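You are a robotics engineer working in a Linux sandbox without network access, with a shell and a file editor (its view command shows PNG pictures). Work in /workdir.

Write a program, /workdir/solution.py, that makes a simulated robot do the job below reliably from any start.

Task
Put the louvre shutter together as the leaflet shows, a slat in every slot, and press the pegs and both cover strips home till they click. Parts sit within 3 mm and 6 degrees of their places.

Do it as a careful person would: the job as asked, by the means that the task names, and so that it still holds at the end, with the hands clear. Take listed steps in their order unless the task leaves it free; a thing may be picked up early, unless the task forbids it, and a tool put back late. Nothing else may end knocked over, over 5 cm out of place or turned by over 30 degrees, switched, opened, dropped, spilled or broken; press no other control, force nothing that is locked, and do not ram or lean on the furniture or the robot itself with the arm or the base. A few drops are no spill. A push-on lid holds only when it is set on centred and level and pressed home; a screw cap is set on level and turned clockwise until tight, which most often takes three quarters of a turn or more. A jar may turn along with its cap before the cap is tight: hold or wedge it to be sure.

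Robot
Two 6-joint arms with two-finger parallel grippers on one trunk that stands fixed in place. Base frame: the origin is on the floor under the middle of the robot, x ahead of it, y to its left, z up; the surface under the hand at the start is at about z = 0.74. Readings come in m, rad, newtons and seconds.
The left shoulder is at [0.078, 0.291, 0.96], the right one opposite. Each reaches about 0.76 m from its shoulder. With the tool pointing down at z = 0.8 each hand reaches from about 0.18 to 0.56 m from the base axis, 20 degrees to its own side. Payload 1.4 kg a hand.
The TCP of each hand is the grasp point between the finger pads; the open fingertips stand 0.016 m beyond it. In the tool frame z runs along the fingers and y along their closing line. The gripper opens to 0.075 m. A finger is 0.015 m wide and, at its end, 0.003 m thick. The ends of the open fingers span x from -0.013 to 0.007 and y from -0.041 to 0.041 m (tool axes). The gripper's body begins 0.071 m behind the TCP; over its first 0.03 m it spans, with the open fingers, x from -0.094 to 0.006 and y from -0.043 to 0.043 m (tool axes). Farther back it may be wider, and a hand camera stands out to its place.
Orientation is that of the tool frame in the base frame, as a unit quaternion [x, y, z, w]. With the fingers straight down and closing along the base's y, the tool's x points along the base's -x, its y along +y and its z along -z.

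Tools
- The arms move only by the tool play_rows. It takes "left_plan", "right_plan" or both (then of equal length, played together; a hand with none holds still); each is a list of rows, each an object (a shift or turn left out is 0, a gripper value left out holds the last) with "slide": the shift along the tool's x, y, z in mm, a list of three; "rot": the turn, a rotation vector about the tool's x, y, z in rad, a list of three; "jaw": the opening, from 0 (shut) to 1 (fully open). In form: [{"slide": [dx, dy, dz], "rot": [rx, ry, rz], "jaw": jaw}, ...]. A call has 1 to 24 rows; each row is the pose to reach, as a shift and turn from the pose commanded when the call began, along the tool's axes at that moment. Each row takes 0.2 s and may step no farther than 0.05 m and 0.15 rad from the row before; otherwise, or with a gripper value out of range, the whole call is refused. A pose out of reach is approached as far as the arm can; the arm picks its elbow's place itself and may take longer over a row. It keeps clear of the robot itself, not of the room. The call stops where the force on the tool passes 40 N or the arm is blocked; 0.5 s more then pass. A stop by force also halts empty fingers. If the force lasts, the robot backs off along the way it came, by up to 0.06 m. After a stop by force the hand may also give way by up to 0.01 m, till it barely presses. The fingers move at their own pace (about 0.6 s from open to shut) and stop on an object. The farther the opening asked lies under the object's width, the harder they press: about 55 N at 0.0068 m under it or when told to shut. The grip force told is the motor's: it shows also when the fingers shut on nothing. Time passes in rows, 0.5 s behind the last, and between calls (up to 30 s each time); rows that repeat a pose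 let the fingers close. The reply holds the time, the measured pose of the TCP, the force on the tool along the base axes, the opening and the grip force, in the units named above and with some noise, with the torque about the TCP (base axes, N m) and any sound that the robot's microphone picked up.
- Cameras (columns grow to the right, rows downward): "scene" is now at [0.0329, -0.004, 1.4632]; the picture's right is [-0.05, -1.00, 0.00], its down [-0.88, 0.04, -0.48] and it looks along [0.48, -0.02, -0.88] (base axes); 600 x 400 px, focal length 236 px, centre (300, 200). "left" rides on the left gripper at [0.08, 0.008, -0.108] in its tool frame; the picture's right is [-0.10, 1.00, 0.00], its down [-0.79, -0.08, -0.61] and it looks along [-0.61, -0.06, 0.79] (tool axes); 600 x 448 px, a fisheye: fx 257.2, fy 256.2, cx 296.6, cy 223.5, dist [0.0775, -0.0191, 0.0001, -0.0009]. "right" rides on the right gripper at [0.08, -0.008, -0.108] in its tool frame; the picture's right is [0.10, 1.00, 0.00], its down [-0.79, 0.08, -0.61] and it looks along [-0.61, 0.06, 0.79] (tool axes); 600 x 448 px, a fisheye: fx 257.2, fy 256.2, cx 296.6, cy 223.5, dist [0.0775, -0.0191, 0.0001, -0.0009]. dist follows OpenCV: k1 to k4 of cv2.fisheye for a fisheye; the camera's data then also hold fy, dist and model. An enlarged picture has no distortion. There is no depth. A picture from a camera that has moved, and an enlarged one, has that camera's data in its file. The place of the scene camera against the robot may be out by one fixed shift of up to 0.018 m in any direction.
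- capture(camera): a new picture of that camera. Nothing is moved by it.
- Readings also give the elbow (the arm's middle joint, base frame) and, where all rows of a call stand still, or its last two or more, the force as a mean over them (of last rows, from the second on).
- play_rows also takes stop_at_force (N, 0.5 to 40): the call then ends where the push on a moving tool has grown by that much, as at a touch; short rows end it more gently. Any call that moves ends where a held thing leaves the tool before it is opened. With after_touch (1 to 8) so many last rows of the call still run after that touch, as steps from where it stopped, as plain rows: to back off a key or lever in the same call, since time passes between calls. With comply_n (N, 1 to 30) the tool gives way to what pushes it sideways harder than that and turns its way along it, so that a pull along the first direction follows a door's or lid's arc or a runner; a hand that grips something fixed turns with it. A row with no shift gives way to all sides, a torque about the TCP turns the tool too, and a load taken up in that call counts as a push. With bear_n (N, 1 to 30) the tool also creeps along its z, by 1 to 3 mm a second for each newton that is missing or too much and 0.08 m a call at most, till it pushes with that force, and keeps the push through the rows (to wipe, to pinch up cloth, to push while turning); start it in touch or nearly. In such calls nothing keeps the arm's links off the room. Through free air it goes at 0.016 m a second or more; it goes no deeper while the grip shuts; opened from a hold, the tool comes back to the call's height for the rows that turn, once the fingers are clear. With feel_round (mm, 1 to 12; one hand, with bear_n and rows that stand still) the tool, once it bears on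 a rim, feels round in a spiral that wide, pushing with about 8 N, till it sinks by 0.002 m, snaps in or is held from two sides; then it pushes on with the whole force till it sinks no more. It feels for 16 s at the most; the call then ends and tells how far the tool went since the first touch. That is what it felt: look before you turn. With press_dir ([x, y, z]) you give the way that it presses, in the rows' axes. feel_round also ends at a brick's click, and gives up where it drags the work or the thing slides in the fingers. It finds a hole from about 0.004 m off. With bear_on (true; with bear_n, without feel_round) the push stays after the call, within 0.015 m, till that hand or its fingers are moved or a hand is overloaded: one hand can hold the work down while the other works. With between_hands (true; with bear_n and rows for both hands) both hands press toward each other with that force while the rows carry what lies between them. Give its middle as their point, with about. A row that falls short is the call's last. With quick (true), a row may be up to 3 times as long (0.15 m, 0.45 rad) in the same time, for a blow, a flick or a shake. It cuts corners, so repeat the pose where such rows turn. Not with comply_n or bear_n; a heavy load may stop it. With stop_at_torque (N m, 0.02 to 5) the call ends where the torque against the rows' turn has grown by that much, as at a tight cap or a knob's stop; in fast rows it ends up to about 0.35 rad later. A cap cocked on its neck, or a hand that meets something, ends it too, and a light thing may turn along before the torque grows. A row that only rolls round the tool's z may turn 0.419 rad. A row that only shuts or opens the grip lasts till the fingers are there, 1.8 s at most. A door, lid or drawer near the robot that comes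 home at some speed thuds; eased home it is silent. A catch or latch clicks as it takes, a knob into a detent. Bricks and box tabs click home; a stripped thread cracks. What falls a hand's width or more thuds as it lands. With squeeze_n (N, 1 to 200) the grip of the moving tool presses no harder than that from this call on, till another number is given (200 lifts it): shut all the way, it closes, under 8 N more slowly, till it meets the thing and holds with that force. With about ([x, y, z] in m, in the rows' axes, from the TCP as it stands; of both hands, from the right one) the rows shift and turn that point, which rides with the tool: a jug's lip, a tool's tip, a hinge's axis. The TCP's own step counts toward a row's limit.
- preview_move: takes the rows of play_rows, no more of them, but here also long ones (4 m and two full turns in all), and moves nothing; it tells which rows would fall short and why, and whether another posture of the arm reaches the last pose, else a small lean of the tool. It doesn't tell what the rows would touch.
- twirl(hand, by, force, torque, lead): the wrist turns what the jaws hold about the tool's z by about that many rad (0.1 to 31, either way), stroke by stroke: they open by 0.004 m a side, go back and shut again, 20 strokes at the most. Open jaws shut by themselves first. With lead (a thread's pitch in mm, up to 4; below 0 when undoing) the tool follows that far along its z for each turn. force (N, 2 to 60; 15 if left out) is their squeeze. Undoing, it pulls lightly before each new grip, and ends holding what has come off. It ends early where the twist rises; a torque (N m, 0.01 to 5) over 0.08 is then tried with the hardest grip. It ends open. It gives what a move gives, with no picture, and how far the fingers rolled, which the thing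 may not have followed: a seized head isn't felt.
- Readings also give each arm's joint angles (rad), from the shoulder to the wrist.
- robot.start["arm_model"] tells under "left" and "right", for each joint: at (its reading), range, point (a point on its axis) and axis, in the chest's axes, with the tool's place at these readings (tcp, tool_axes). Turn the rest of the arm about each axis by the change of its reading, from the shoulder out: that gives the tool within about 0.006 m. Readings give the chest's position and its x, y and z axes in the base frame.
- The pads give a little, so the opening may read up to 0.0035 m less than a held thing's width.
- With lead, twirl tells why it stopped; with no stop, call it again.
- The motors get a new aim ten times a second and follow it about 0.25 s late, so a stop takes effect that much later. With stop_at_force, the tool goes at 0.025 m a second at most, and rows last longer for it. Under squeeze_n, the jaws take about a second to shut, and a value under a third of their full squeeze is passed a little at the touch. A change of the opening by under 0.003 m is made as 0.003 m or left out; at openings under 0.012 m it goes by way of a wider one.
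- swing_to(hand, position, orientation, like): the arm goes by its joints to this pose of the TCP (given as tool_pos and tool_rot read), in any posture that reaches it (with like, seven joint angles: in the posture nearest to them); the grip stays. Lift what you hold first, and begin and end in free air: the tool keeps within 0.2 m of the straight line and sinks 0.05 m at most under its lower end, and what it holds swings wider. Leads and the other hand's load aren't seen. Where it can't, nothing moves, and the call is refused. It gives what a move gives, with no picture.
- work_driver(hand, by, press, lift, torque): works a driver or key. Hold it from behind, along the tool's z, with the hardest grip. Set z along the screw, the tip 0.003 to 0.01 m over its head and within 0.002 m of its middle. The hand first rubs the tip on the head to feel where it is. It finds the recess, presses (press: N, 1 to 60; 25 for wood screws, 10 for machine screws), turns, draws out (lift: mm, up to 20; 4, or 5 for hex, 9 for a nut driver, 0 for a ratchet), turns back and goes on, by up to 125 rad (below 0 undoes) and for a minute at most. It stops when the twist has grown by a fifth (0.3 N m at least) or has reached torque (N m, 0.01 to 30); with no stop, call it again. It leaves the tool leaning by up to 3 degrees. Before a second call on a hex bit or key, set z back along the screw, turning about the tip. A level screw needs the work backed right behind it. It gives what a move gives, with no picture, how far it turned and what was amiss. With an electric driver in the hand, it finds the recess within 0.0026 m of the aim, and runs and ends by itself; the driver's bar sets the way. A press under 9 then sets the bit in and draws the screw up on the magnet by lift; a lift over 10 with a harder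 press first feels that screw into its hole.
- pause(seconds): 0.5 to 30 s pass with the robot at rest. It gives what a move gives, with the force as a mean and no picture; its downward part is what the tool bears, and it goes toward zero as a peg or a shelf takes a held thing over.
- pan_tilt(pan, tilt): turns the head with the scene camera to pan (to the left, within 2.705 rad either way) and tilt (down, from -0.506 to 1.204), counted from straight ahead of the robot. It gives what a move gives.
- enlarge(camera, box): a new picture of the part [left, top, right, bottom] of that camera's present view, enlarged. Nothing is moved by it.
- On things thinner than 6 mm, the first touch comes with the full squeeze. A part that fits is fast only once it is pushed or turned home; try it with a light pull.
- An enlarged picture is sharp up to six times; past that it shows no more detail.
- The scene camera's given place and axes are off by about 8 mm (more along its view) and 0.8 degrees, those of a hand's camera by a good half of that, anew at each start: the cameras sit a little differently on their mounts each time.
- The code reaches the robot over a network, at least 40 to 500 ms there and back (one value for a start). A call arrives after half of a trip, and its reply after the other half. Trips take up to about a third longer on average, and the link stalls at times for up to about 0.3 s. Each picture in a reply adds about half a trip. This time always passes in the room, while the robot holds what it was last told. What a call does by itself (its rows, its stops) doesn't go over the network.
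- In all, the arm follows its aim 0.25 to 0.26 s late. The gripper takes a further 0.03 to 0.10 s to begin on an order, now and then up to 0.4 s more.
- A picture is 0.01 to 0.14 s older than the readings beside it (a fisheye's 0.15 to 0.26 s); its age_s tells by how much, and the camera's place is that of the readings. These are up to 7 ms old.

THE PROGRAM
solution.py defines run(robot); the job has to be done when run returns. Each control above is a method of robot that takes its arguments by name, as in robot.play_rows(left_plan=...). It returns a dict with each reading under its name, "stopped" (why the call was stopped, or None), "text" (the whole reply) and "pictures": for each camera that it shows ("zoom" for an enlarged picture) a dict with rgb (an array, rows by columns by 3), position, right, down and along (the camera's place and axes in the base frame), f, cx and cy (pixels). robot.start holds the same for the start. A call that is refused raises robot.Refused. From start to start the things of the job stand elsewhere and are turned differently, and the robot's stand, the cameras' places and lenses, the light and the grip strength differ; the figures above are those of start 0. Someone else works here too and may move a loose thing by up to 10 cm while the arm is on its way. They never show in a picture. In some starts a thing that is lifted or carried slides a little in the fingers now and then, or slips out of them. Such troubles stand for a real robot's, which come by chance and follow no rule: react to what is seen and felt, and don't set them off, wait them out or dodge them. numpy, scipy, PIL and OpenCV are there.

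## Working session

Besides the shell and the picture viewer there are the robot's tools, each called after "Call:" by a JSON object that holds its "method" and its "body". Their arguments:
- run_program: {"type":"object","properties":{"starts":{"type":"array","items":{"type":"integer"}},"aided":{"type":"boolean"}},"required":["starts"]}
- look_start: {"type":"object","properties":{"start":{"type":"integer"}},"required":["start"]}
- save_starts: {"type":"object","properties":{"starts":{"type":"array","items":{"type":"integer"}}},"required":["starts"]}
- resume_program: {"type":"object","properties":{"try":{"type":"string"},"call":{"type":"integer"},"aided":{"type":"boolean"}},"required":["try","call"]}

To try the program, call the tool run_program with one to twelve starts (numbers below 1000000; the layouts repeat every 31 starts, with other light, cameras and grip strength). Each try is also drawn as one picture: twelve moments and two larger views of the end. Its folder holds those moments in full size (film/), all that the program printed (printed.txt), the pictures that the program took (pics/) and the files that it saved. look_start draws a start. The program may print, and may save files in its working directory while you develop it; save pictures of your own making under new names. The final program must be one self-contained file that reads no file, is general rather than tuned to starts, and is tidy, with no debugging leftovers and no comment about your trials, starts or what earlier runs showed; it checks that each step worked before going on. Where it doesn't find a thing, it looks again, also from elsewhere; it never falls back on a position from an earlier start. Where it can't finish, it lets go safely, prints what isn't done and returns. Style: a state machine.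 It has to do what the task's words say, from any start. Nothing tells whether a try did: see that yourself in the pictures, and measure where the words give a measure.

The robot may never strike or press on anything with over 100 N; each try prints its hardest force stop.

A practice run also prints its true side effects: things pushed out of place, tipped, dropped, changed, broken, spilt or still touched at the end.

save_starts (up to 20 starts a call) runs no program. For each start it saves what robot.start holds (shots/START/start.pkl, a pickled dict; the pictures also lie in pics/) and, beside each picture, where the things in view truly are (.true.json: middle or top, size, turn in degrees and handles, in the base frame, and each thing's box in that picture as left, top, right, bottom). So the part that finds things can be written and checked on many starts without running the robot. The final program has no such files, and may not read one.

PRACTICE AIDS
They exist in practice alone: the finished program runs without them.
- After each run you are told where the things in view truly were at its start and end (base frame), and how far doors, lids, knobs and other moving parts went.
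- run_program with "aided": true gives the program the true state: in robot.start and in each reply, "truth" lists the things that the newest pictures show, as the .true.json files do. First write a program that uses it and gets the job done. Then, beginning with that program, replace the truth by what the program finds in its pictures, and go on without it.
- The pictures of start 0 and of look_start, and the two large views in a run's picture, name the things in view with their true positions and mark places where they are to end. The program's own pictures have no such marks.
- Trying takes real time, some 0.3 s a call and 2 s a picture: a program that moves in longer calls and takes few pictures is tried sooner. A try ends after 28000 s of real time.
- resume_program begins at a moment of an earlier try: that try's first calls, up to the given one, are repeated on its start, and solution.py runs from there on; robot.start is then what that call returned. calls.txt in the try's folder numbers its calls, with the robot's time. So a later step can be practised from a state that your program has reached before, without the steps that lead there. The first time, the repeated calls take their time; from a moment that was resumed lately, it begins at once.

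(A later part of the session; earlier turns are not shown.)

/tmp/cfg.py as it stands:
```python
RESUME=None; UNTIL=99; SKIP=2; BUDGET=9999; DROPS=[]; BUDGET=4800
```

```bash
cd /workdir; sed -n '141,262p' src/b_parts.py; cat src/e_hand.py
```

```text
FINGER_LEVELS = np.array([(16, -4.9, 1.7), (12, -9.2, 2.4), (0, -19.4, 4.5), (-11.5, -26.4, 6.6),
                          (-20, -32, 9.9), (-40, -44, 18.5), (-66, -58, 24)]) * MM  # z, rear x, thickness


def finger_shape(side):
    """Its pad lies in the plane y = 0 and faces -side; the other axes are the tool's."""
    shape = Shape(np.zeros(3))
    for levels in (FINGER_LEVELS[:4], FINGER_LEVELS[3:]):
        shape.add_piece(np.array([(x, side * y, z) for z, rear, thick in levels
                                  for x in (FINGER_FRONT, rear) for y in (0, thick)]), edges=False)
    return shape


def open_jaws_shape():
    """The outline of the fully open fingers, as their own camera sees it."""
    shape = Shape(np.zeros(3), DARK_ON_LIGHT, 0.7 * MM)
    for s in (-1, 1):
        pad = s * OPENING / 2
        outer = [(FINGER_FRONT, pad + s * thick, z) for z, _, thick in FINGER_LEVELS[:6]]
        rear = [(x, pad, z) for z, x, _ in FINGER_LEVELS[:5]]
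        shape.add_edge((FINGER_FRONT, pad, FINGERTIP), rear[0], -s * EY, EZ)
        for line, face, beyond in ((outer, EX, s * EY), (rear, -s * EY, -EX)):
            for a, b in zip(line, line[1:]):
                shape.add_edge(a, b, face, beyond)
    return shape


def palm_shape():
    shape = Shape(np.zeros(3))
    shape.add_piece(corners((-0.094, -0.05, -0.11), (0.01, 0.05, -0.064)), edges=False)
    shape.add_piece(corners((0.0, -0.022, -0.14), (0.11, 0.022, -0.1)), edges=False)
    return shape.add_piece(corners((-0.085, -0.04, -0.2), (0.0, 0.04, -0.11)), edges=False)


def link_shapes():
    """Rough boxes round the upper arm, the forearm and the wrist, by the number of their link."""
    boxes = {1: ((-0.04, -0.05, -0.04), (0.04, 0.05, 0.3)), 2: ((-0.04, -0.05, -0.04), (0.28, 0.05, 0.1)),
             3: ((-0.04, -0.05, -0.11), (0.08, 0.05, 0.04))}
    return {link: Shape(np.zeros(3)).add_piece(corners(*box), edges=False) for link, box in boxes.items()}


def hand_spheres():
    """Spheres round a hand, with a margin: centre, radius, and the side of the finger that carries it."""
    fingers = [(x, s * thick, z, 1.5 * MM, s) for z, rear, thick in FINGER_LEVELS[[0, 2, 4, 5]]
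               for x in np.linspace(rear, FINGER_FRONT, 3) for s in (-1, 1)]
    palm = [(x, y, -0.088, 0.027, 0) for x in (-0.077, -0.011) for y in (-0.028, 0.028)]
    rest = [(0.085, 0, -0.118, 0.028, 0), (0.04, 0, -0.125, 0.02, 0),
            (-0.044, 0, -0.115, 0.05, 0), (-0.044, 0, -0.175, 0.055, 0)]
    return np.array(fingers + palm + rest)


def box_distance(points, T, half):
    d = np.abs((points - T[:3, 3]) @ T[:3, :3]) - half
    return norm(np.maximum(d, 0)) + np.minimum(d.max(-1), 0)


# ---------------------------------------------------------------- ways to hold the parts

HALF_TURN = turn(z=np.pi)
SPHERES = hand_spheres()
Grasp = collections.namedtuple('Grasp', 'turn taken held opening roll')


class Grasps:
    """Tool poses on a part: as the fingers close (`taken`) and once the pads have squared it up (`held`).

    `turns` are the part's symmetries. The fingers can follow it into its seat up to `short` from home.
    """

    def __init__(self, shape, rows, turns, short=0.0):
        body = SPHERES[SPHERES[:, 4] == 0]
        rows = [row for row in rows
                if (box_distance(apply(row[0], body[:, :3]), np.eye(4), shape.half) > body[:, 3]).all()]
        self.taken, self.held, self.opening, self.roll, self.cost = map(np.array, zip(*rows))
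        self.turns, self.short = np.array(turns), short

    def pick(self, costs):
        """The cheapest grasp by costs (turns, grasps)."""
        t, k = np.unravel_index(costs.argmin(), costs.shape)
        return Grasp(self.turns[t], self.turns[t] @ self.taken[k], self.held[k], self.opening[k], self.roll[k])


def tip_grasp(x, z, pitch, roll=0.0):
    """The tool pose whose lowest fingertip corner lies at (x, z) on a part."""
    corner = 0.5 * MM + 3 * MM * np.clip(-2 * pitch, -1, 1)
    return (shift(x, 0, z + 4 * MM * abs(np.sin(pitch))) @ turn(x=roll) @ DOWN @ turn(y=pitch)
            @ shift(-corner, 0, -FINGERTIP))


def bar_grasps(shape, places, symmetric):
    rows = []
    for x, pitch, roll, flip in itertools.product(np.array(places) * MM, (0, -0.25, 0.25, -0.5, -0.7),
                                                  (0, -0.2, 0.2, -0.38, 0.38), (0,) if symmetric else (0, np.pi)):
        lean = turn(z=flip) @ shift(z=(8 + 19 * abs(roll)) * MM) @ DOWN @ turn(y=pitch)
        rows.append((shift(x) @ turn(x=roll) @ lean, shift(x) @ lean, (48 + 20 * abs(roll)) * MM, roll,
                     70 * x * x + 1.5 * pitch * pitch + 4 * abs(roll)))
    return Grasps(shape, rows, [np.eye(4), HALF_TURN][:1 + symmetric])


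def slat_grasps(shape, astray=False):
    """A slat is held by its faces; one that has fallen flat has to be taken by its edges."""
    rows = [(tip_grasp(0, 5 * MM, pitch, roll), tip_grasp(0, 5 * MM, pitch), 20 * MM, roll,
             2 * abs(pitch) + 3 * abs(roll)) for pitch in (0, -0.2, 0.2, -0.4) for roll in (0, -0.1, 0.1)]
    if not astray:
        return Grasps(shape, rows, [np.eye(4), HALF_TURN])
    rows += [(turn(x=np.pi / 2) @ tip_grasp(x * MM, -1.2 * MM, pitch),) * 2
             + (42 * MM, 0, 1 + abs(pitch) + abs(x) / 50) for x in (0, -25, 25) for pitch in (0, -0.25, 0.25, -0.5)]
    return Grasps(shape, rows, [np.eye(4), HALF_TURN, turn(x=np.pi), turn(y=np.pi)], 25 * MM)


def peg_grasps(shape, astray=False):
    """A peg is held by its head; on one that has fallen over, the fingers lean toward its tip unless it is only moved."""
    tools = {pitch: tip_grasp(0, 12.5 * MM, pitch) for pitch in (0, -0.2, -0.35, -0.5, -0.62)}
    rows = [(T, T, 20 * MM, 0, 3 * pitch * pitch) for pitch, T in tools.items()]
    for pitch in (-0.95, -0.85, -0.72, -0.6, 0.5, 0.6, -0.25, 0.25, -0.01, 0.01) if astray else ():
        T = turn(y=-np.sign(pitch) * np.pi / 2) @ tip_grasp(np.clip(24 * pitch, -12, 12) * MM, -3.2 * MM, pitch)
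        rows.append((T, T, 20 * MM, 0, 1))
    return Grasps(shape, rows, [turn(z=yaw) for yaw in np.arange(18) * np.pi / 9], 8 * MM * astray)


def strip_grasps(shape, astray=False):
    """A strip is best held where one of its ends lies just below the camera; a fallen one leaves less room."""


# ---------------------------------------------------------------- the hands

def tool_down(yaw, position, pitch=0.0):
    """Fingers down, the camera toward the robot at yaw 0; a pitch above 0 lifts the camera."""
    return flat(*position, yaw) @ DOWN @ turn(y=pitch)


class Hand:
    """An arm with its gripper and camera; it takes true poses and works against its joints' friction."""
    FINGERS, PALM, LINKS = {s: finger_shape(s) for s in (-1, 1)}, palm_shape(), link_shapes()
    FRICTION = np.array([4.9, 7.5, 2.6, 3.5, 4.0, 3.1]) * MM
    FLEX = np.array([0.216, 0.054, 0.012, 0.025, 0.127, 0.07])
    BACKLASH = np.array([2.1, 0, 0, 0, 0, 0]) * MM
    LEARNING = np.array([0.15, 0.15, 0.12, 0.15, 0.3, 0.3])
    MOST_YIELD, MOST_SWING = 0.18, 0.12

    def __init__(self, cell, name):
        self.cell, self.name, self.side = cell, name, SIDE[name]
        start = cell.robot.start
        self.aim = self.motors = self.motors_of(start)
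        self.arm = ArmModel(cell.belief, self.side, self.aim)
        self.mount = inv(forward(self.side, self.aim)) @ camera_pose(start['pictures'][name])
        self.camera = Body(cell.belief, self.mount, np.array([5, 5, 5, 8, 8, 8]) * MM, self.arm)
        self.view = View(start['pictures'][name], self.camera)
        self.lag, self.drag, self.backlash = np.zeros((3, 6))
        self.calibrated, self.adrift, self.lessons, self.misses = False, False, 0, 0
        self.held = self.way_out = None
        self.rest = inverse(self.side, tool_down(0, (0.19, 0.3 * self.side, 1.0), -0.15))
        self.rest[0] = 0.0 if name == 'left' else -1.0
        self.read(start)

    def motors_of(self, reply):
        """The joint readings, refined by the finer reading of the tool's place."""
        q = np.delete(reply[self.name + '_joint angles'], 2)
        links = chain(self.side, q)
        J = joint_twists(self.side, links, links[-1][:3, 3])[:3]
        return q + J.T @ np.linalg.solve(J @ J.T + 0.01 * np.eye(3), reply[self.name + '_tool_pos'] - links[-1][:3, 3])

    def sense(self, motors):
        """The links stay behind their motors by backlash, and by flex under the motors' torque."""
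        self.backlash = np.clip(self.backlash + 0.8 * (motors - self.motors), -self.BACKLASH, self.BACKLASH)
        self.motors = motors
        self.arm.read(motors - self.FLEX * (self.aim - motors) - self.backlash)

    def read(self, reply):
        self.sense(self.motors_of(reply))
        self.width, self.force = reply[self.name + '_grip_width'], np.array(reply[self.name + '_force'])

    def tool(self):
        return self.arm.world()

    def span(self):
        """How thick the held part is between the pads."""
        return 2 * self.held.shape.half[np.abs(self.held.T[1, :3]).argmax()]

    def holds(self):
        return -3.5 * MM < self.width - self.span() < 2 * MM

    def doubt_grip(self, sigma):
        """Allows for the held part having moved between the pads."""
        self.held.doubt(sigma, squared(inv(self.held.T) @ shift(z=8 * MM)))

    def solids(self):
        """Shapes and poses of everything on this arm that can hide something."""
        T, pad = self.tool(), (self.span() if self.held else self.width) / 2
        return ([(shape, T @ shift(y=s * pad)) for s, shape in self.FINGERS.items()]
                + [(self.PALM, T)] + [(shape, self.arm.links[i]) for i, shape in self.LINKS.items()])

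    def spheres(self, T, q, opening):
        """Centres (N, spheres, 3) and radii of spheres round the hand and the arm, for N poses."""
        local = SPHERES[:, :3] + np.multiply.outer(np.broadcast_to(opening, len(T)), np.outer(SPHERES[:, 4], EY) / 2)
        hand = local @ T[:, :3, :3].transpose(0, 2, 1) + T[:, None, :3, 3]
        q = q + self.arm.bias(self.arm.load)
        out = np.stack([np.cos(q[:, 0]), -self.side * np.sin(q[:, 0]), 0 * q[:, 0]], -1)
        upper, fore = (out * np.sin(a)[:, None] + EZ * np.cos(a)[:, None]
                       for a in (q[:, 1], q[:, 1] + q[:, 2] - FOREARM_BEND))
        elbow = arm_base(self.side) + 0.02 * out + UPPER_ARM * upper
        arm = np.stack([elbow - 0.09 * upper] + [elbow + FOREARM * fore * k / 3 for k in range(4)], 1)
        return np.concatenate([hand, apply(self.arm.seat(), arm)], 1), np.r_[SPHERES[:, 3], [0.062] * 5]

    def bulk(self, T=None):
        """Centres and radii of spheres that the other arm has to keep out of, now or at another pose."""
        T = self.tool() if T is None else T
        centres, radii = self.spheres(T[None], self.arm.rough_joints(T[None]), self.width)
        load = apply(T @ self.held.T, self.held.shape.hull()) if self.held else np.zeros((0, 3))
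        return np.vstack([centres[0], load]), np.r_[radii + self.cell.arms_apart, [15 * MM] * len(load)]

    def would_see(self, T, points):
        """The share of some points that the camera has in view, above the gripper, at tool poses (..., 4, 4)."""
        cameras = T @ self.mount
        pixels = self.view.lens((points - cameras[..., None, :3, 3]) @ cameras[..., :3, :3])
        return (self.view.shows(pixels, 30) & (pixels[..., 1] < 0.68 * self.view.size[1])).mean(-1)

    def play(self, aims, jaw=None, step=35 * MM, hold=1, **options):
        """Runs the motors' aim through joint angles; tells whether it got through unstopped."""
        path = []
        for a, b in zip([self.aim] + list(aims), aims):
            for count in itertools.count(1):
                part = [a + (b - a) * i / count for i in range(count + 1)]
                poses = [forward(self.side, q) for q in part]
                moves = np.array([twist(A, B) for A, B in zip(poses, poses[1:])])
                if (norm(moves[:, :3]).max() <= step and norm(moves[:, 3:]).max() <= min(0.14, 8 * step)
                        and np.abs(b - a).max() <= count * self.MOST_SWING):
                    break
            path += part[1:]
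        jaw_row = 2 * len(path) // 3
        path += path[-1:] * hold
        for first in range(0, len(path), 24):
            part, origin = path[first:first + 24], forward(self.side, self.aim)
            moves = [twist(origin, forward(self.side, q)) for q in part]
            rows = [{'slide': (d[:3] / MM).tolist(), 'rot': d[3:].tolist()} for d in moves]
            if jaw is not None and first <= jaw_row < first + 24:
                rows[jaw_row - first]['jaw'] = float(np.clip(jaw / OPENING, 0, 1))
            reply = self.cell.call('play_rows', **{self.name + '_plan': rows}, **options)
            ended = bool(reply['stopped']) or 'out of reach' in reply['text']
            self.aim = self.aim_shown(reply) if ended else part[-1]
            self.adrift |= ended
            for hand in self.cell.hands:
                hand.read(reply)
            if ended:
                return False
        return True

    def aim_shown(self, reply):
        """Where the motors aim after a call that ended early, by their readings and the force they bear."""
        motors, force = self.motors_of(reply), np.array(reply[self.name + '_force'])
        return motors + self.lag + (self.give(-force) if norm(force) > 4 else self.give(self.weight() * EZ))

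    def weight(self):
        return self.held.weight if self.held else 0.0

    def give(self, force):
        """How far the soft joints yield to a force on the tool."""
        return force @ joint_twists(self.side, self.arm.links, self.tool()[:3, 3])[:3] / STIFFNESS * (1 + self.FLEX)

    def drive(self, goals, force=0 * EZ, **how):
        """Goes through joint readings, aiming ahead for friction and load, and beyond for a push."""
        if self.adrift and norm(self.force) < 4:
            self.aim = self.arm.q + self.lag + self.give(self.weight() * EZ) + self.FRICTION * self.drag
            self.adrift, self.lessons = False, 0
        give, aims = self.give(force + self.weight() * EZ), []
        give *= self.MOST_YIELD / max(np.abs(give).max(), self.MOST_YIELD)
        for goal, last in zip(goals, [self.arm.q] + goals):
            self.drag = np.clip(self.drag + (goal - last) / 0.001, -1, 1)
            aims.append(goal + self.lag + give + self.FRICTION * self.drag)
        return self.play(aims, **how)

    def go(self, goals, free=True, **how):
        """Goes through joint readings; in free air, it learns how far the joints stay behind."""
        if not self.drive(goals, **how):
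            raise Setback(f'the {self.name} hand was stopped on its way')
        if free:
            behind = (goals[-1] - self.arm.q) * (np.abs(self.drag) > 0.9)
            self.lessons += 1
            self.lag = np.clip(self.lag + np.maximum(self.LEARNING, 1 / self.lessons) * behind, -0.05, 0.05)
            self.adrift |= np.abs(behind).max() > 0.06

    def straight(self, poses, pace):
        """Joint readings along straight lines through some poses."""
        goals = []
        for A, B in zip([self.tool()] + list(poses), poses):
            d = twist(A, B)
            count = int(np.ceil(max(norm(d[:3]) / pace, norm(d[3:]) / 0.1, 1)))
            goals += [self.arm.joints_for(between(A, B, (i + 1) / count)) for i in range(count)]
        return goals

    def line(self, *poses, pace=10 * MM, **how):
        self.go(self.straight(poses, pace), step=pace + 6 * MM, **how)

    def push(self, T, force):
        """Aims so far beyond a pose that the soft joints push with that force when held there."""
        return self.drive([self.arm.joints_for(T)], force, step=8 * MM)

    def relax(self):
        """Takes the push off."""
        self.drag = np.zeros(6)
        self.drive([self.arm.q], step=15 * MM)

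    def grip(self, opening):
        return self.play([self.aim], jaw=opening, hold=2)
```

```bash
cd /workdir; for f in runs/03[3-9]_*/out.txt; do if grep -q "^DROP" $f; then echo "$f $(grep '^DROP' $f | tr '\n' ' ') $(grep -c '^Setback' $f) $(grep -E '^END' $f | tr -d ' ,') $(grep -E 'DROPS=' $(dirname $f)/solution.py | sed 's/.*DROPS=\[\]; //' | cut -c1-60)"; fi; done; grep -n "JOINT_MIN\b.*=\|JOINT_MAX.*=" src/a_geom.py; cat src/d_search.py | sed -n 1,103p; cat dev/hooks.py
```

```text
runs/033_start10/out.txt DROP rail [ 364.2 -226.2  868.6]  8 END[1100000000000000000] 
runs/034_start13/out.txt DROP slat [393.6  71.9 829.6]  1 END[1111111111111111111] 
runs/034_start16/out.txt DROP strip [544.3 340.  789.1]  3 END[1111111111111111111] 
runs/034_start17/out.txt DROP rail [407.1  18.1 809.3]  1 END[1111111111111111111] 
runs/034_start6/out.txt DROP strip [401.9 406.8 787.4]  2 END[1111111111111111111] 
runs/035_start13/out.txt DROP rail [ 399.3 -374.5  800.7]  1 END[1111111111111111111] 
runs/035_start4/out.txt DROP stile [ 491.9 -255.4  860.7] DROP rail [ 548.6 -325.3  783.3] DROP rail [ 541.3 -325.3  811.6] DROP rail [ 542.8 -325.4  810.5]  6 END[1000000000000000000] 
runs/036_start1/out.txt DROP slat [428.8  32.2 862.9]  9 END[1111111111111111000] BUDGET=3300; DROPS=[([0.345, 0.1925, 0.9669, 0.3105, -0.121,
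runs/036_start11/out.txt DROP peg [ 479.  -201.4  897.6]  11 END[1111111000000000000] BUDGET=3300; DROPS=[([0.345, 0.1925, 0.9669, 0.3105, -0.121,
runs/036_start18/out.txt DROP rail [454.4  87.  784.8] DROP stile [ 421.  -286.5  851.1]  9 END[1110000000000000000] BUDGET=3300; DROPS=[([0.345, 0.1925, 0.9669, 0.3105, -0.121,
runs/036_start2/out.txt DROP rail [ 373.9 -270.8  844.1]  9 END[1100000000000000000] BUDGET=3300; DROPS=[([0.345, 0.1925, 0.9669, 0.3105, -0.121,
runs/036_start5/out.txt DROP rail [ 510.5 -192.7  801.1] DROP slat [465.  213.9 852.5]  7 END[1111111111111110000] BUDGET=3300; DROPS=[([0.345, 0.1925, 0.9669, 0.3105, -0.121,
runs/038_start19/out.txt DROP peg [ 300.5 -264.5  804.1]  8 END[1111111000000000000] BUDGET=4500; DROPS=[([0.187, 0.5134, 0.9661, 0.2634, -0.0688
runs/038_start21/out.txt DROP strip [587.6 120.9 862.8]  6 END[1100111111111111110] BUDGET=4500; DROPS=[([0.187, 0.5134, 0.9661, 0.2634, -0.0688
runs/038_start23/out.txt DROP slat [383.8 116.7 838.5] DROP slat [418.1 131.5 771. ] DROP strip [579.8  86.9 778.2]  12 END[1111111111111111100] BUDGET=4500; DROPS=[([0.187, 0.5134, 0.9661, 0.2634, -0.0688
runs/038_start25/out.txt DROP strip [623.9 168.3 841.7]  5 END[1111111111111111111] BUDGET=4500; DROPS=[([0.187, 0.5134, 0.9661, 0.2634, -0.0688
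runs/038_start27/out.txt DROP slat [395.4  93.2 833.5]  7 END[1111111111111111000] BUDGET=4500; DROPS=[([0.187, 0.5134, 0.9661, 0.2634, -0.0688
runs/038_start28/out.txt DROP strip [520.   15.9 823.3] DROP strip [544.6  47.7 777.7]  8 END[1111111111111111110] BUDGET=4500; DROPS=[([0.187, 0.5134, 0.9661, 0.2634, -0.0688
runs/039_start55/out.txt DROP stile [ 470.2 -228.6  872. ]  9 END[1110000000000000000] BUDGET=4800
runs/039_start57/out.txt DROP stile [ 598.  -185.6  808.3]  3 END[1111111111111111111] BUDGET=4800
116:JOINT_MIN = np.array([-2.583, -1.536, 0.035, -1.536, 0.035, -2.059])
117:JOINT_MAX = np.array([3.019, 2.059, 3.054, 1.536, 3.107, 2.059])


# ---------------------------------------------------------------- finding things on the bench

CELL = 2 * MM
GRID_ORIGIN, GRID_SIZE = np.array([0.1, -0.7]), (420, 650)
GRID = GRID_ORIGIN + CELL * np.dstack(np.meshgrid(*map(np.arange, GRID_SIZE)))
MIDDLE = (np.abs(GRID - (0.5, -0.12)) < (0.13, 0.25)).all(-1)


def top_view(views, z):
    """The pictures laid on the level plane at height z; columns run along x and rows along y."""
    points = np.dstack([GRID, np.full(GRID.shape[:2], z)])
    image, best = np.zeros(points.shape, np.float32), np.zeros(GRID.shape[:2])
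    for view in views:
        pixels = view.project(points)
        merit = np.minimum(pixels, view.size - 1 - pixels).min(-1) * view.focal[0] ** 2
        image[merit > best] = sample(view.rgb, pixels)[merit > best]
        best = np.maximum(best, merit)
    return image / np.float32(views[0].level)


def cells(points):
    """Rows and columns of the grid under points."""
    index = np.clip(np.nan_to_num((points[..., :2] - GRID_ORIGIN) / CELL + 0.5), 0, np.array(GRID_SIZE) - 1).astype(int)
    return index[..., 1], index[..., 0]


def outline(points):
    """The convex outline of points, as a polygon on the grid."""
    return cv2.convexHull(np.int32(np.round((points[:, :2] - GRID_ORIGIN) / CELL)))


def disc(radius):
    size = 2 * round(radius / CELL) + 1
    return cv2.getStructuringElement(cv2.MORPH_ELLIPSE, (size, size))


def woodiness(image):
    """Above 0 for wood, below 0 for the green that covers most of a top view's middle."""
    tint = (image[..., 0] - image[..., 1]) / (image[..., 0] + image[..., 1] + 20)
    return tint - np.percentile(np.append(tint[MIDDLE & image.any(-1)], 0), 30) - 0.055


def bench_colour(views):
    image = top_view(views, TABLE)
    green = MIDDLE & (woodiness(image) < 0) & (image[..., 1] > 1.15 * image[..., 2])
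    return np.median(image[green], 0) * views[0].level if green.any() else np.full(3, 100.0)


def find_bars(image, colour, length, width, count, row=(0,), least=0.4, within=((0, 0), 2.0)):
    """The best places (merit, x, y, yaw) in a top view for a wooden rectangle, or for a row of them side by side."""
    side = int(np.hypot(*GRID_SIZE))
    value, wood = image @ np.float32(colour), np.clip(woodiness(image) * 30, -1, 1)
    layers = np.dstack([cv2.Sobel(value, -1, 1, 0) / 80, cv2.Sobel(value, -1, 0, 1) / 80, wood])
    long, wide = round(length / CELL), max(1, round(width / CELL))
    found = []
    for yaw in np.linspace(0, np.pi, round(0.6 * long) + 10, endpoint=False):
        back = np.c_[rot((0, 0, yaw))[:2, :2], np.zeros(2)]
        back[:, 2] = np.array(GRID_SIZE) / 2 - back[:, :2] @ (side / 2, side / 2)
        turned = cv2.warpAffine(cv2.transform(layers, rot((0, 0, -yaw))), back, (side, side),
                                flags=cv2.INTER_LINEAR | cv2.WARP_INVERSE_MAP)
        along, across, wood = cv2.split(np.clip(turned, -1, 1))
        along, across = cv2.blur(along, (1, wide)), cv2.blur(across, (long, 1))
        merit = 3 * cv2.blur(wood, (long, wide)) - 3
        for sign in (1, -1):
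            merit += np.roll(cv2.dilate(sign * across, np.ones((3, 1))), sign * wide // 2, 0)
            merit += 0.7 * np.roll(cv2.dilate(sign * along, np.ones((1, 5))), sign * long // 2, 1)
        merit = cv2.GaussianBlur(sum(np.roll(merit, -round(y / CELL), 0) for y in row) / len(row) / 3.4, (0, 0), 0.8)
        for v, u in np.argwhere((merit > least) & (merit >= cv2.dilate(merit, np.ones((9, 9))))):
            found.append((merit[v, u], *(GRID_ORIGIN + CELL * (back @ (u, v, 1))), yaw))
    found, best = np.array(sorted(found, reverse=True)).reshape(-1, 4), []
    found = found[norm(found[:, 1:3] - within[0]) < within[1]]
    while len(found) and len(best) < count:
        best.append(found[0])
        local = (found[:, 1:3] - found[0, 1:3]) @ rot((0, 0, found[0, 3]))[:2, :2]
        found = found[(np.abs(local[:, 0]) > length / 2) | (np.abs(local[:, 1]) > max(0.8 * width, 18 * MM))]
    return best


class Bench:
    """A map of the bench without the kit: its free top, and what stands on it or beside it."""
    WALL_GAP = 25 * MM

    def __init__(self, views, known):
        image = cv2.GaussianBlur(top_view(views, TABLE), (0, 0), 0.8)
        green = np.uint8((woodiness(image) < 0) & (image[..., 1] > 1.15 * image[..., 2]))
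        green = cv2.morphologyEx(cv2.morphologyEx(green, cv2.MORPH_CLOSE, disc(4 * MM)), cv2.MORPH_OPEN, disc(4 * MM))
        x, y = GRID[..., 0], GRID[..., 1]
        rows = np.abs(y[:, 0] + 0.05) < 0.3
        self.front = np.percentile(np.where(green, x, 9).min(1)[rows], 30)
        columns = (x[0] > self.front + 0.02) & (x[0] < 0.9)
        self.left_edge = np.percentile(np.where(green, y, -9).max(0)[columns], 75)
        eye, hidden = views[0].camera.world()[:3, 3], np.zeros_like(green)
        for points in known:
            cv2.fillConvexPoly(hidden, outline(eye + (points - eye) * ((TABLE - eye[2]) / (points - eye)[:, 2:])), 1)
        on_top = (x > self.front) & (y < self.left_edge)
        other = np.uint8(on_top & ((green | cv2.dilate(hidden, disc(6 * MM))) == 0))
        other = cv2.morphologyEx(other, cv2.MORPH_OPEN, disc(6 * MM))
        tall = cv2.dilate(cv2.morphologyEx(other, cv2.MORPH_OPEN, disc(0.05)), disc(0.03)) & other
        tall = (tall > 0) & (x > 0.55) | (y > self.left_edge + self.WALL_GAP)
        self.to_low, self.to_tall, self.room = (CELL * cv2.distanceTransform(np.uint8(~taken), cv2.DIST_L2, 5)
                                                for taken in (other > 0, tall, (other > 0) | ~on_top))


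# ======== dev hooks
import pickle, time
np.set_printoptions(precision=4, suppress=True, linewidth=170)
WALL=[0,0]; SEEN=[]; LOG=[]; CALLS=[]; NCALL=[0]
def _clean(r): return {k:v for k,v in r.items() if k not in('pictures','arm_model')}
_call=Cell.call
def call(self,control,**a):
    t0=time.time(); r=_call(self,control,**a); NCALL[0]+=1; WALL[0]+=time.time()-t0
    CALLS.append(dict(n=NCALL[0],wall=time.time()-t0,control=control,a=a,r=_clean(r),q={H.name:H.arm.q.copy() for H in self.hands}))
    if r.get('heard'): print(f"[{NCALL[0]}] SOUND",r.get('heard'))
    if r['stopped']: print(f"[{NCALL[0]}] STOP {r['stopped'][:150]}")
    if 'out of reach' in r['text']: print(f"[{NCALL[0]}] SHORT",[l[50:] for l in r['text'].splitlines() if 'out of reach' in l])
    return r
Cell.call=call
_picture=Cell.picture
def picture(self,camera,box=None):
    t0=time.time(); p=_picture(self,camera,box); NCALL[0]+=1; WALL[1]+=time.time()-t0
    pickle.dump(dict(n=NCALL[0],tag=str(NCALL[0]),cam=camera,box=box,pic=p,r=CALLS[-1]['r'] if CALLS else None),_LOG); _LOG.flush(); return p
Cell.picture=picture
def dump():
    print('wall calls/pics',np.round(WALL),'cpu',round(time.process_time()))
    pickle.dump(CALLS,open('calls.pkl','wb'))
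import sys,types,builtins,traceback
_OUT=open('out.txt','w',buffering=1); _LOG=open('logs.pkl','wb')
def print(*a,**k): builtins.print(*a,**k,file=_OUT)
def _alias():
    m=types.ModuleType('<run_path>'); m.__dict__.update(globals()); sys.modules['<run_path>']=m
def say(h,*tag):
    print(NCALL[0],h.name[0],*tag,'F',np.round(h.force,1),'w',round(h.width*1e3,1))
def mm(v): return np.round(np.asarray(v)*1e3,1)
def save_state(j):
    _alias(); c=j.cell; r=c.robot; c.robot=None; o,sc=c.overview,j.scene; c.overview=j.scene=None
    pickle.dump((j,NCALL[0]),open(f'state_{NCALL[0]}.pkl','wb')); c.robot=r; c.overview=o; j.scene=sc
_choose=Job.choose
def choose(self):
    n=sum(s.done for s in self.kit.seats)
    if n>=UNTIL or time.time()-T0>BUDGET: return None
    seat=next((s for s in self.kit.seats if not s.done),None)
    if seat and not seat.part: save_state(self)
    return _choose(self)
Job.choose=choose
_begin=Job.begin
def begin(self):
    m=self.move
    if m:
        g=m.grasp; extra=('roll',g.roll,'taken',mm(g.taken[:3,3]),'lean',np.round(g.taken[:2,2],2)) if g else ('held',)
        what='mend' if m.part.seat and m.skill=='insert' else m.skill+'!'*(m.skill=='lay' and not m.seat)
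        print(f'=== {NCALL[0]} t={CALLS[-1]["r"]["time"] if CALLS else 0} wall={time.time()-T0:.0f} seat',self.kit.seats.index(self.seat or self.kit.seats[0]),m.hand.name,m.part.name,what,round(m.cost,1),*extra)
    return _begin(self)
Job.begin=begin
T0=time.time()
def run(robot):
    try:
        if RESUME:
            _alias(); j,NCALL[0]=pickle.load(open(RESUME,'rb')); j.cell.robot=robot; j.cell.scene_view(); j.run(j.choose)
        else:
            j=Job(robot); j.run(j.clear_view)
        print('END',[int(s.done) for s in j.kit.seats])
    except Exception: print(traceback.format_exc())
    dump()

def on_drop(j,hand,part):
    print('DROP',part.name,mm(part.world()[:3,3]))
_survey=Job.survey
def survey(j):
    if j.worker:
        _alias(); c=j.cell; r=c.robot; c.robot=None; o,sc=c.overview,j.scene; c.overview=j.scene=None
        pickle.dump((j,NCALL[0]),open(f'survey_{NCALL[0]}.pkl','wb')); c.robot=r; c.overview=o; j.scene=sc
    t0=time.time(); n=NCALL[0]; SEEN.clear(); s=_survey(j); print(n,'SURVEY',round(time.time()-t0),'s; missing',[p.name for p in j.kit.missing()],*SEEN[:30]); return s
Job.survey=survey
_search=Job.search
def search(j):
    print(NCALL[0],'SEARCH',mm(j.lookouts[-1])); s=_search(j); print('   missing',[p.name for p in j.kit.missing()],'astray',[(p.name,mm(p.world()[:3,3]),p.world()[2,:3].round(2)) for p in j.kit.pieces if p.astray]); return s
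Job.search=search
_travel=Worker.travel
def travel(w,hand,goal,jaw=None):
    seat=next((s for s in w.kit.seats if not s.done),None); n=w.kit.seats.index(seat) if seat else -1
    if hand.held and n in PLAN and hand.held.name==seat.name and not hand.held.seat:
        u=PLAN.pop(n); stops=w.planner.route(hand,goal); q=np.vstack([np.linspace(a,b,12) for a,b in zip([hand.arm.q]+stops,stops)])
        P=np.array([hand.arm.pose_at(a)[:2,3] for a in q]); d=np.r_[0,np.cumsum(norm(np.diff(P,axis=0)))]; k=min(int(np.searchsorted(d,u*d[-1])),len(q)-1)
        hand.go(stops[:k//12]+[q[k]]); print(NCALL[0],'FORCED DROP',hand.held.name,mm(hand.held.world()[:3,3]))
        hand.grip(hand.span()+12*MM); hand.grip(SHUT); raise Setback('forced drop')
    return _travel(w,hand,goal,jaw)
Worker.travel=travel
PLAN={}
_init=Job.__init__
def init(j,robot):
    _init(j,robot); sig=np.r_[robot.start['left_tool_pos'],robot.start['right_tool_pos']]
    for s,plan in DROPS:
        if norm(sig-s)<4*MM: PLAN.update(plan); print('PLAN',plan)
Job.__init__=init
```

```bash
cd /workdir && ls && wc -l src/*.py && cat mk.sh && cat /tmp/ed1.py && diff -r src src_039 | head -150
```

```text
__pycache__
dev
lay.py
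mk.sh
mont.py
pics
runs
shots
solution.py
src
src_033
src_034
src_035
src_036
src_037
src_038
src_039
src_ctx19
src_ctx8
start0
   186 src/a_geom.py
   267 src/b_parts.py
   331 src/c_vision.py
   103 src/d_search.py
   182 src/e_hand.py
   342 src/f_cell.py
   293 src/g_survey.py
   487 src/h_plan.py
   543 src/i_work.py
   270 src/j_job.py
  3004 total
#!/bin/bash
# ./mk.sh            -> final;  ./mk.sh 'CFG' [scripts] -> dev
cd /workdir
if [ -z "$1" ]; then cat src/*.py | grep -v '#dbg$' > solution.py
else echo "RESUME=None; UNTIL=99; SKIP=2; BUDGET=9999; DROPS=[]; $1" > /tmp/cfg.py; shift; cat src/*.py /tmp/cfg.py dev/hooks.py "$@" > solution.py; fi
python3 -m py_compile solution.py && python3 -m pyflakes solution.py 2>/dev/null | head
import re
def sub(fn,a,b,n=1):
    p='/workdir/src/'+fn; s=open(p).read(); assert s.count(a)>=1,(fn,a); assert n==0 or s.count(a)==n,(fn,a,s.count(a)); open(p,'w').write(s.replace(a,b))
diff -r src/b_parts.py src_039/b_parts.py
127,132c127,128
<     """Only its ends show how it lies lengthwise, so they get more edge points."""
<     half, colour = np.array([117, 13, 5]) * MM, (1.0, -0.7, 0.0)
<     shape, fine = (Shape(half, colour, step * MM).add_piece(block(half, 0.9 * MM)) for step in (3, 1.2))
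<     sides, ends = np.abs(shape.edges[:, 1, 0]) > 0.5, np.abs(fine.edges[:, 1, 0]) < 0.5
<     shape.edges = np.vstack([shape.edges[sides], fine.edges[ends]])
<     return shape
---
>     shape = Shape(np.array([117, 13, 5]) * MM, (1.0, -0.7, 0.0))
>     return shape.add_piece(block(shape.half, 0.9 * MM))
diff -r src/c_vision.py src_039/c_vision.py
151c151
<     A search notes the edges of the `known` parts in it, and what has been seen clearly is `anchored`.
---
>     A search notes the edges of the `known` parts in it.
156c156
<         self.size, self.anchored = np.array(self.rgb.shape[1::-1]), set()
---
>         self.size = np.array(self.rgb.shape[1::-1])
211d210
<         """Edges before wood of the same shade are left out; only a strip's shaded end shows dark before a bar."""
228,229d226
<         shaded = (np.abs(edges[:, 3, 0]) > 0.5) & (edges[:, 3, 2] < 0.1) & (self.body.name == 'strip')
<         dark = np.zeros(len(edges), bool)
233,236c230
<                 before, shows = first_hit(eye, past, other, U) < own, shaded & (other.half.min() > 10 * MM)
<                 keep &= shows | ~before
<                 dark |= shows & before
<         edges[dark, 2] *= -1
---
>                 keep &= first_hit(eye, past, other, U) >= own
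diff -r src/f_cell.py src_039/f_cell.py
5c5
< PALE = {'stile', 'rail', 'slat', 'strip', 'peg holder'}
---
> PALE = {'stile', 'rail', 'slat', 'strip'}
276,277c276,277
<         others = [(part.shape, T, 2 * MM if part.name == 'strip' and part.parent is body else -0.3 * MM,
<                    {'slat'} != {body.name, part.name} <= PALE) for part, T in self.kit.layout(body).items()]
---
>         others = [(part.shape, T, -0.3 * MM, {'slat'} != {body.name, part.name} <= PALE)
>                   for part, T in self.kit.layout(body).items()]
302,304c302,303
<         bearer = body.bearer()
<         if widely and fit.count >= 30 and fit.score < 0.6 and bearer.parent is None and bearer not in view.anchored:
<             fit = self.fit_wider(view, fit, lambda: bearer.shoved(SHOVED))
---
>         if widely and fit.count >= 30 and fit.score < 0.6 and body.bearer().parent is None:
>             fit = self.fit_wider(view, fit, lambda: body.bearer().shoved(SHOVED))
308,309d306
<         if fit.score > 0.85 and fit.count >= 50 and body.seat and body.bulky:
<             view.anchored.add(bearer)
```

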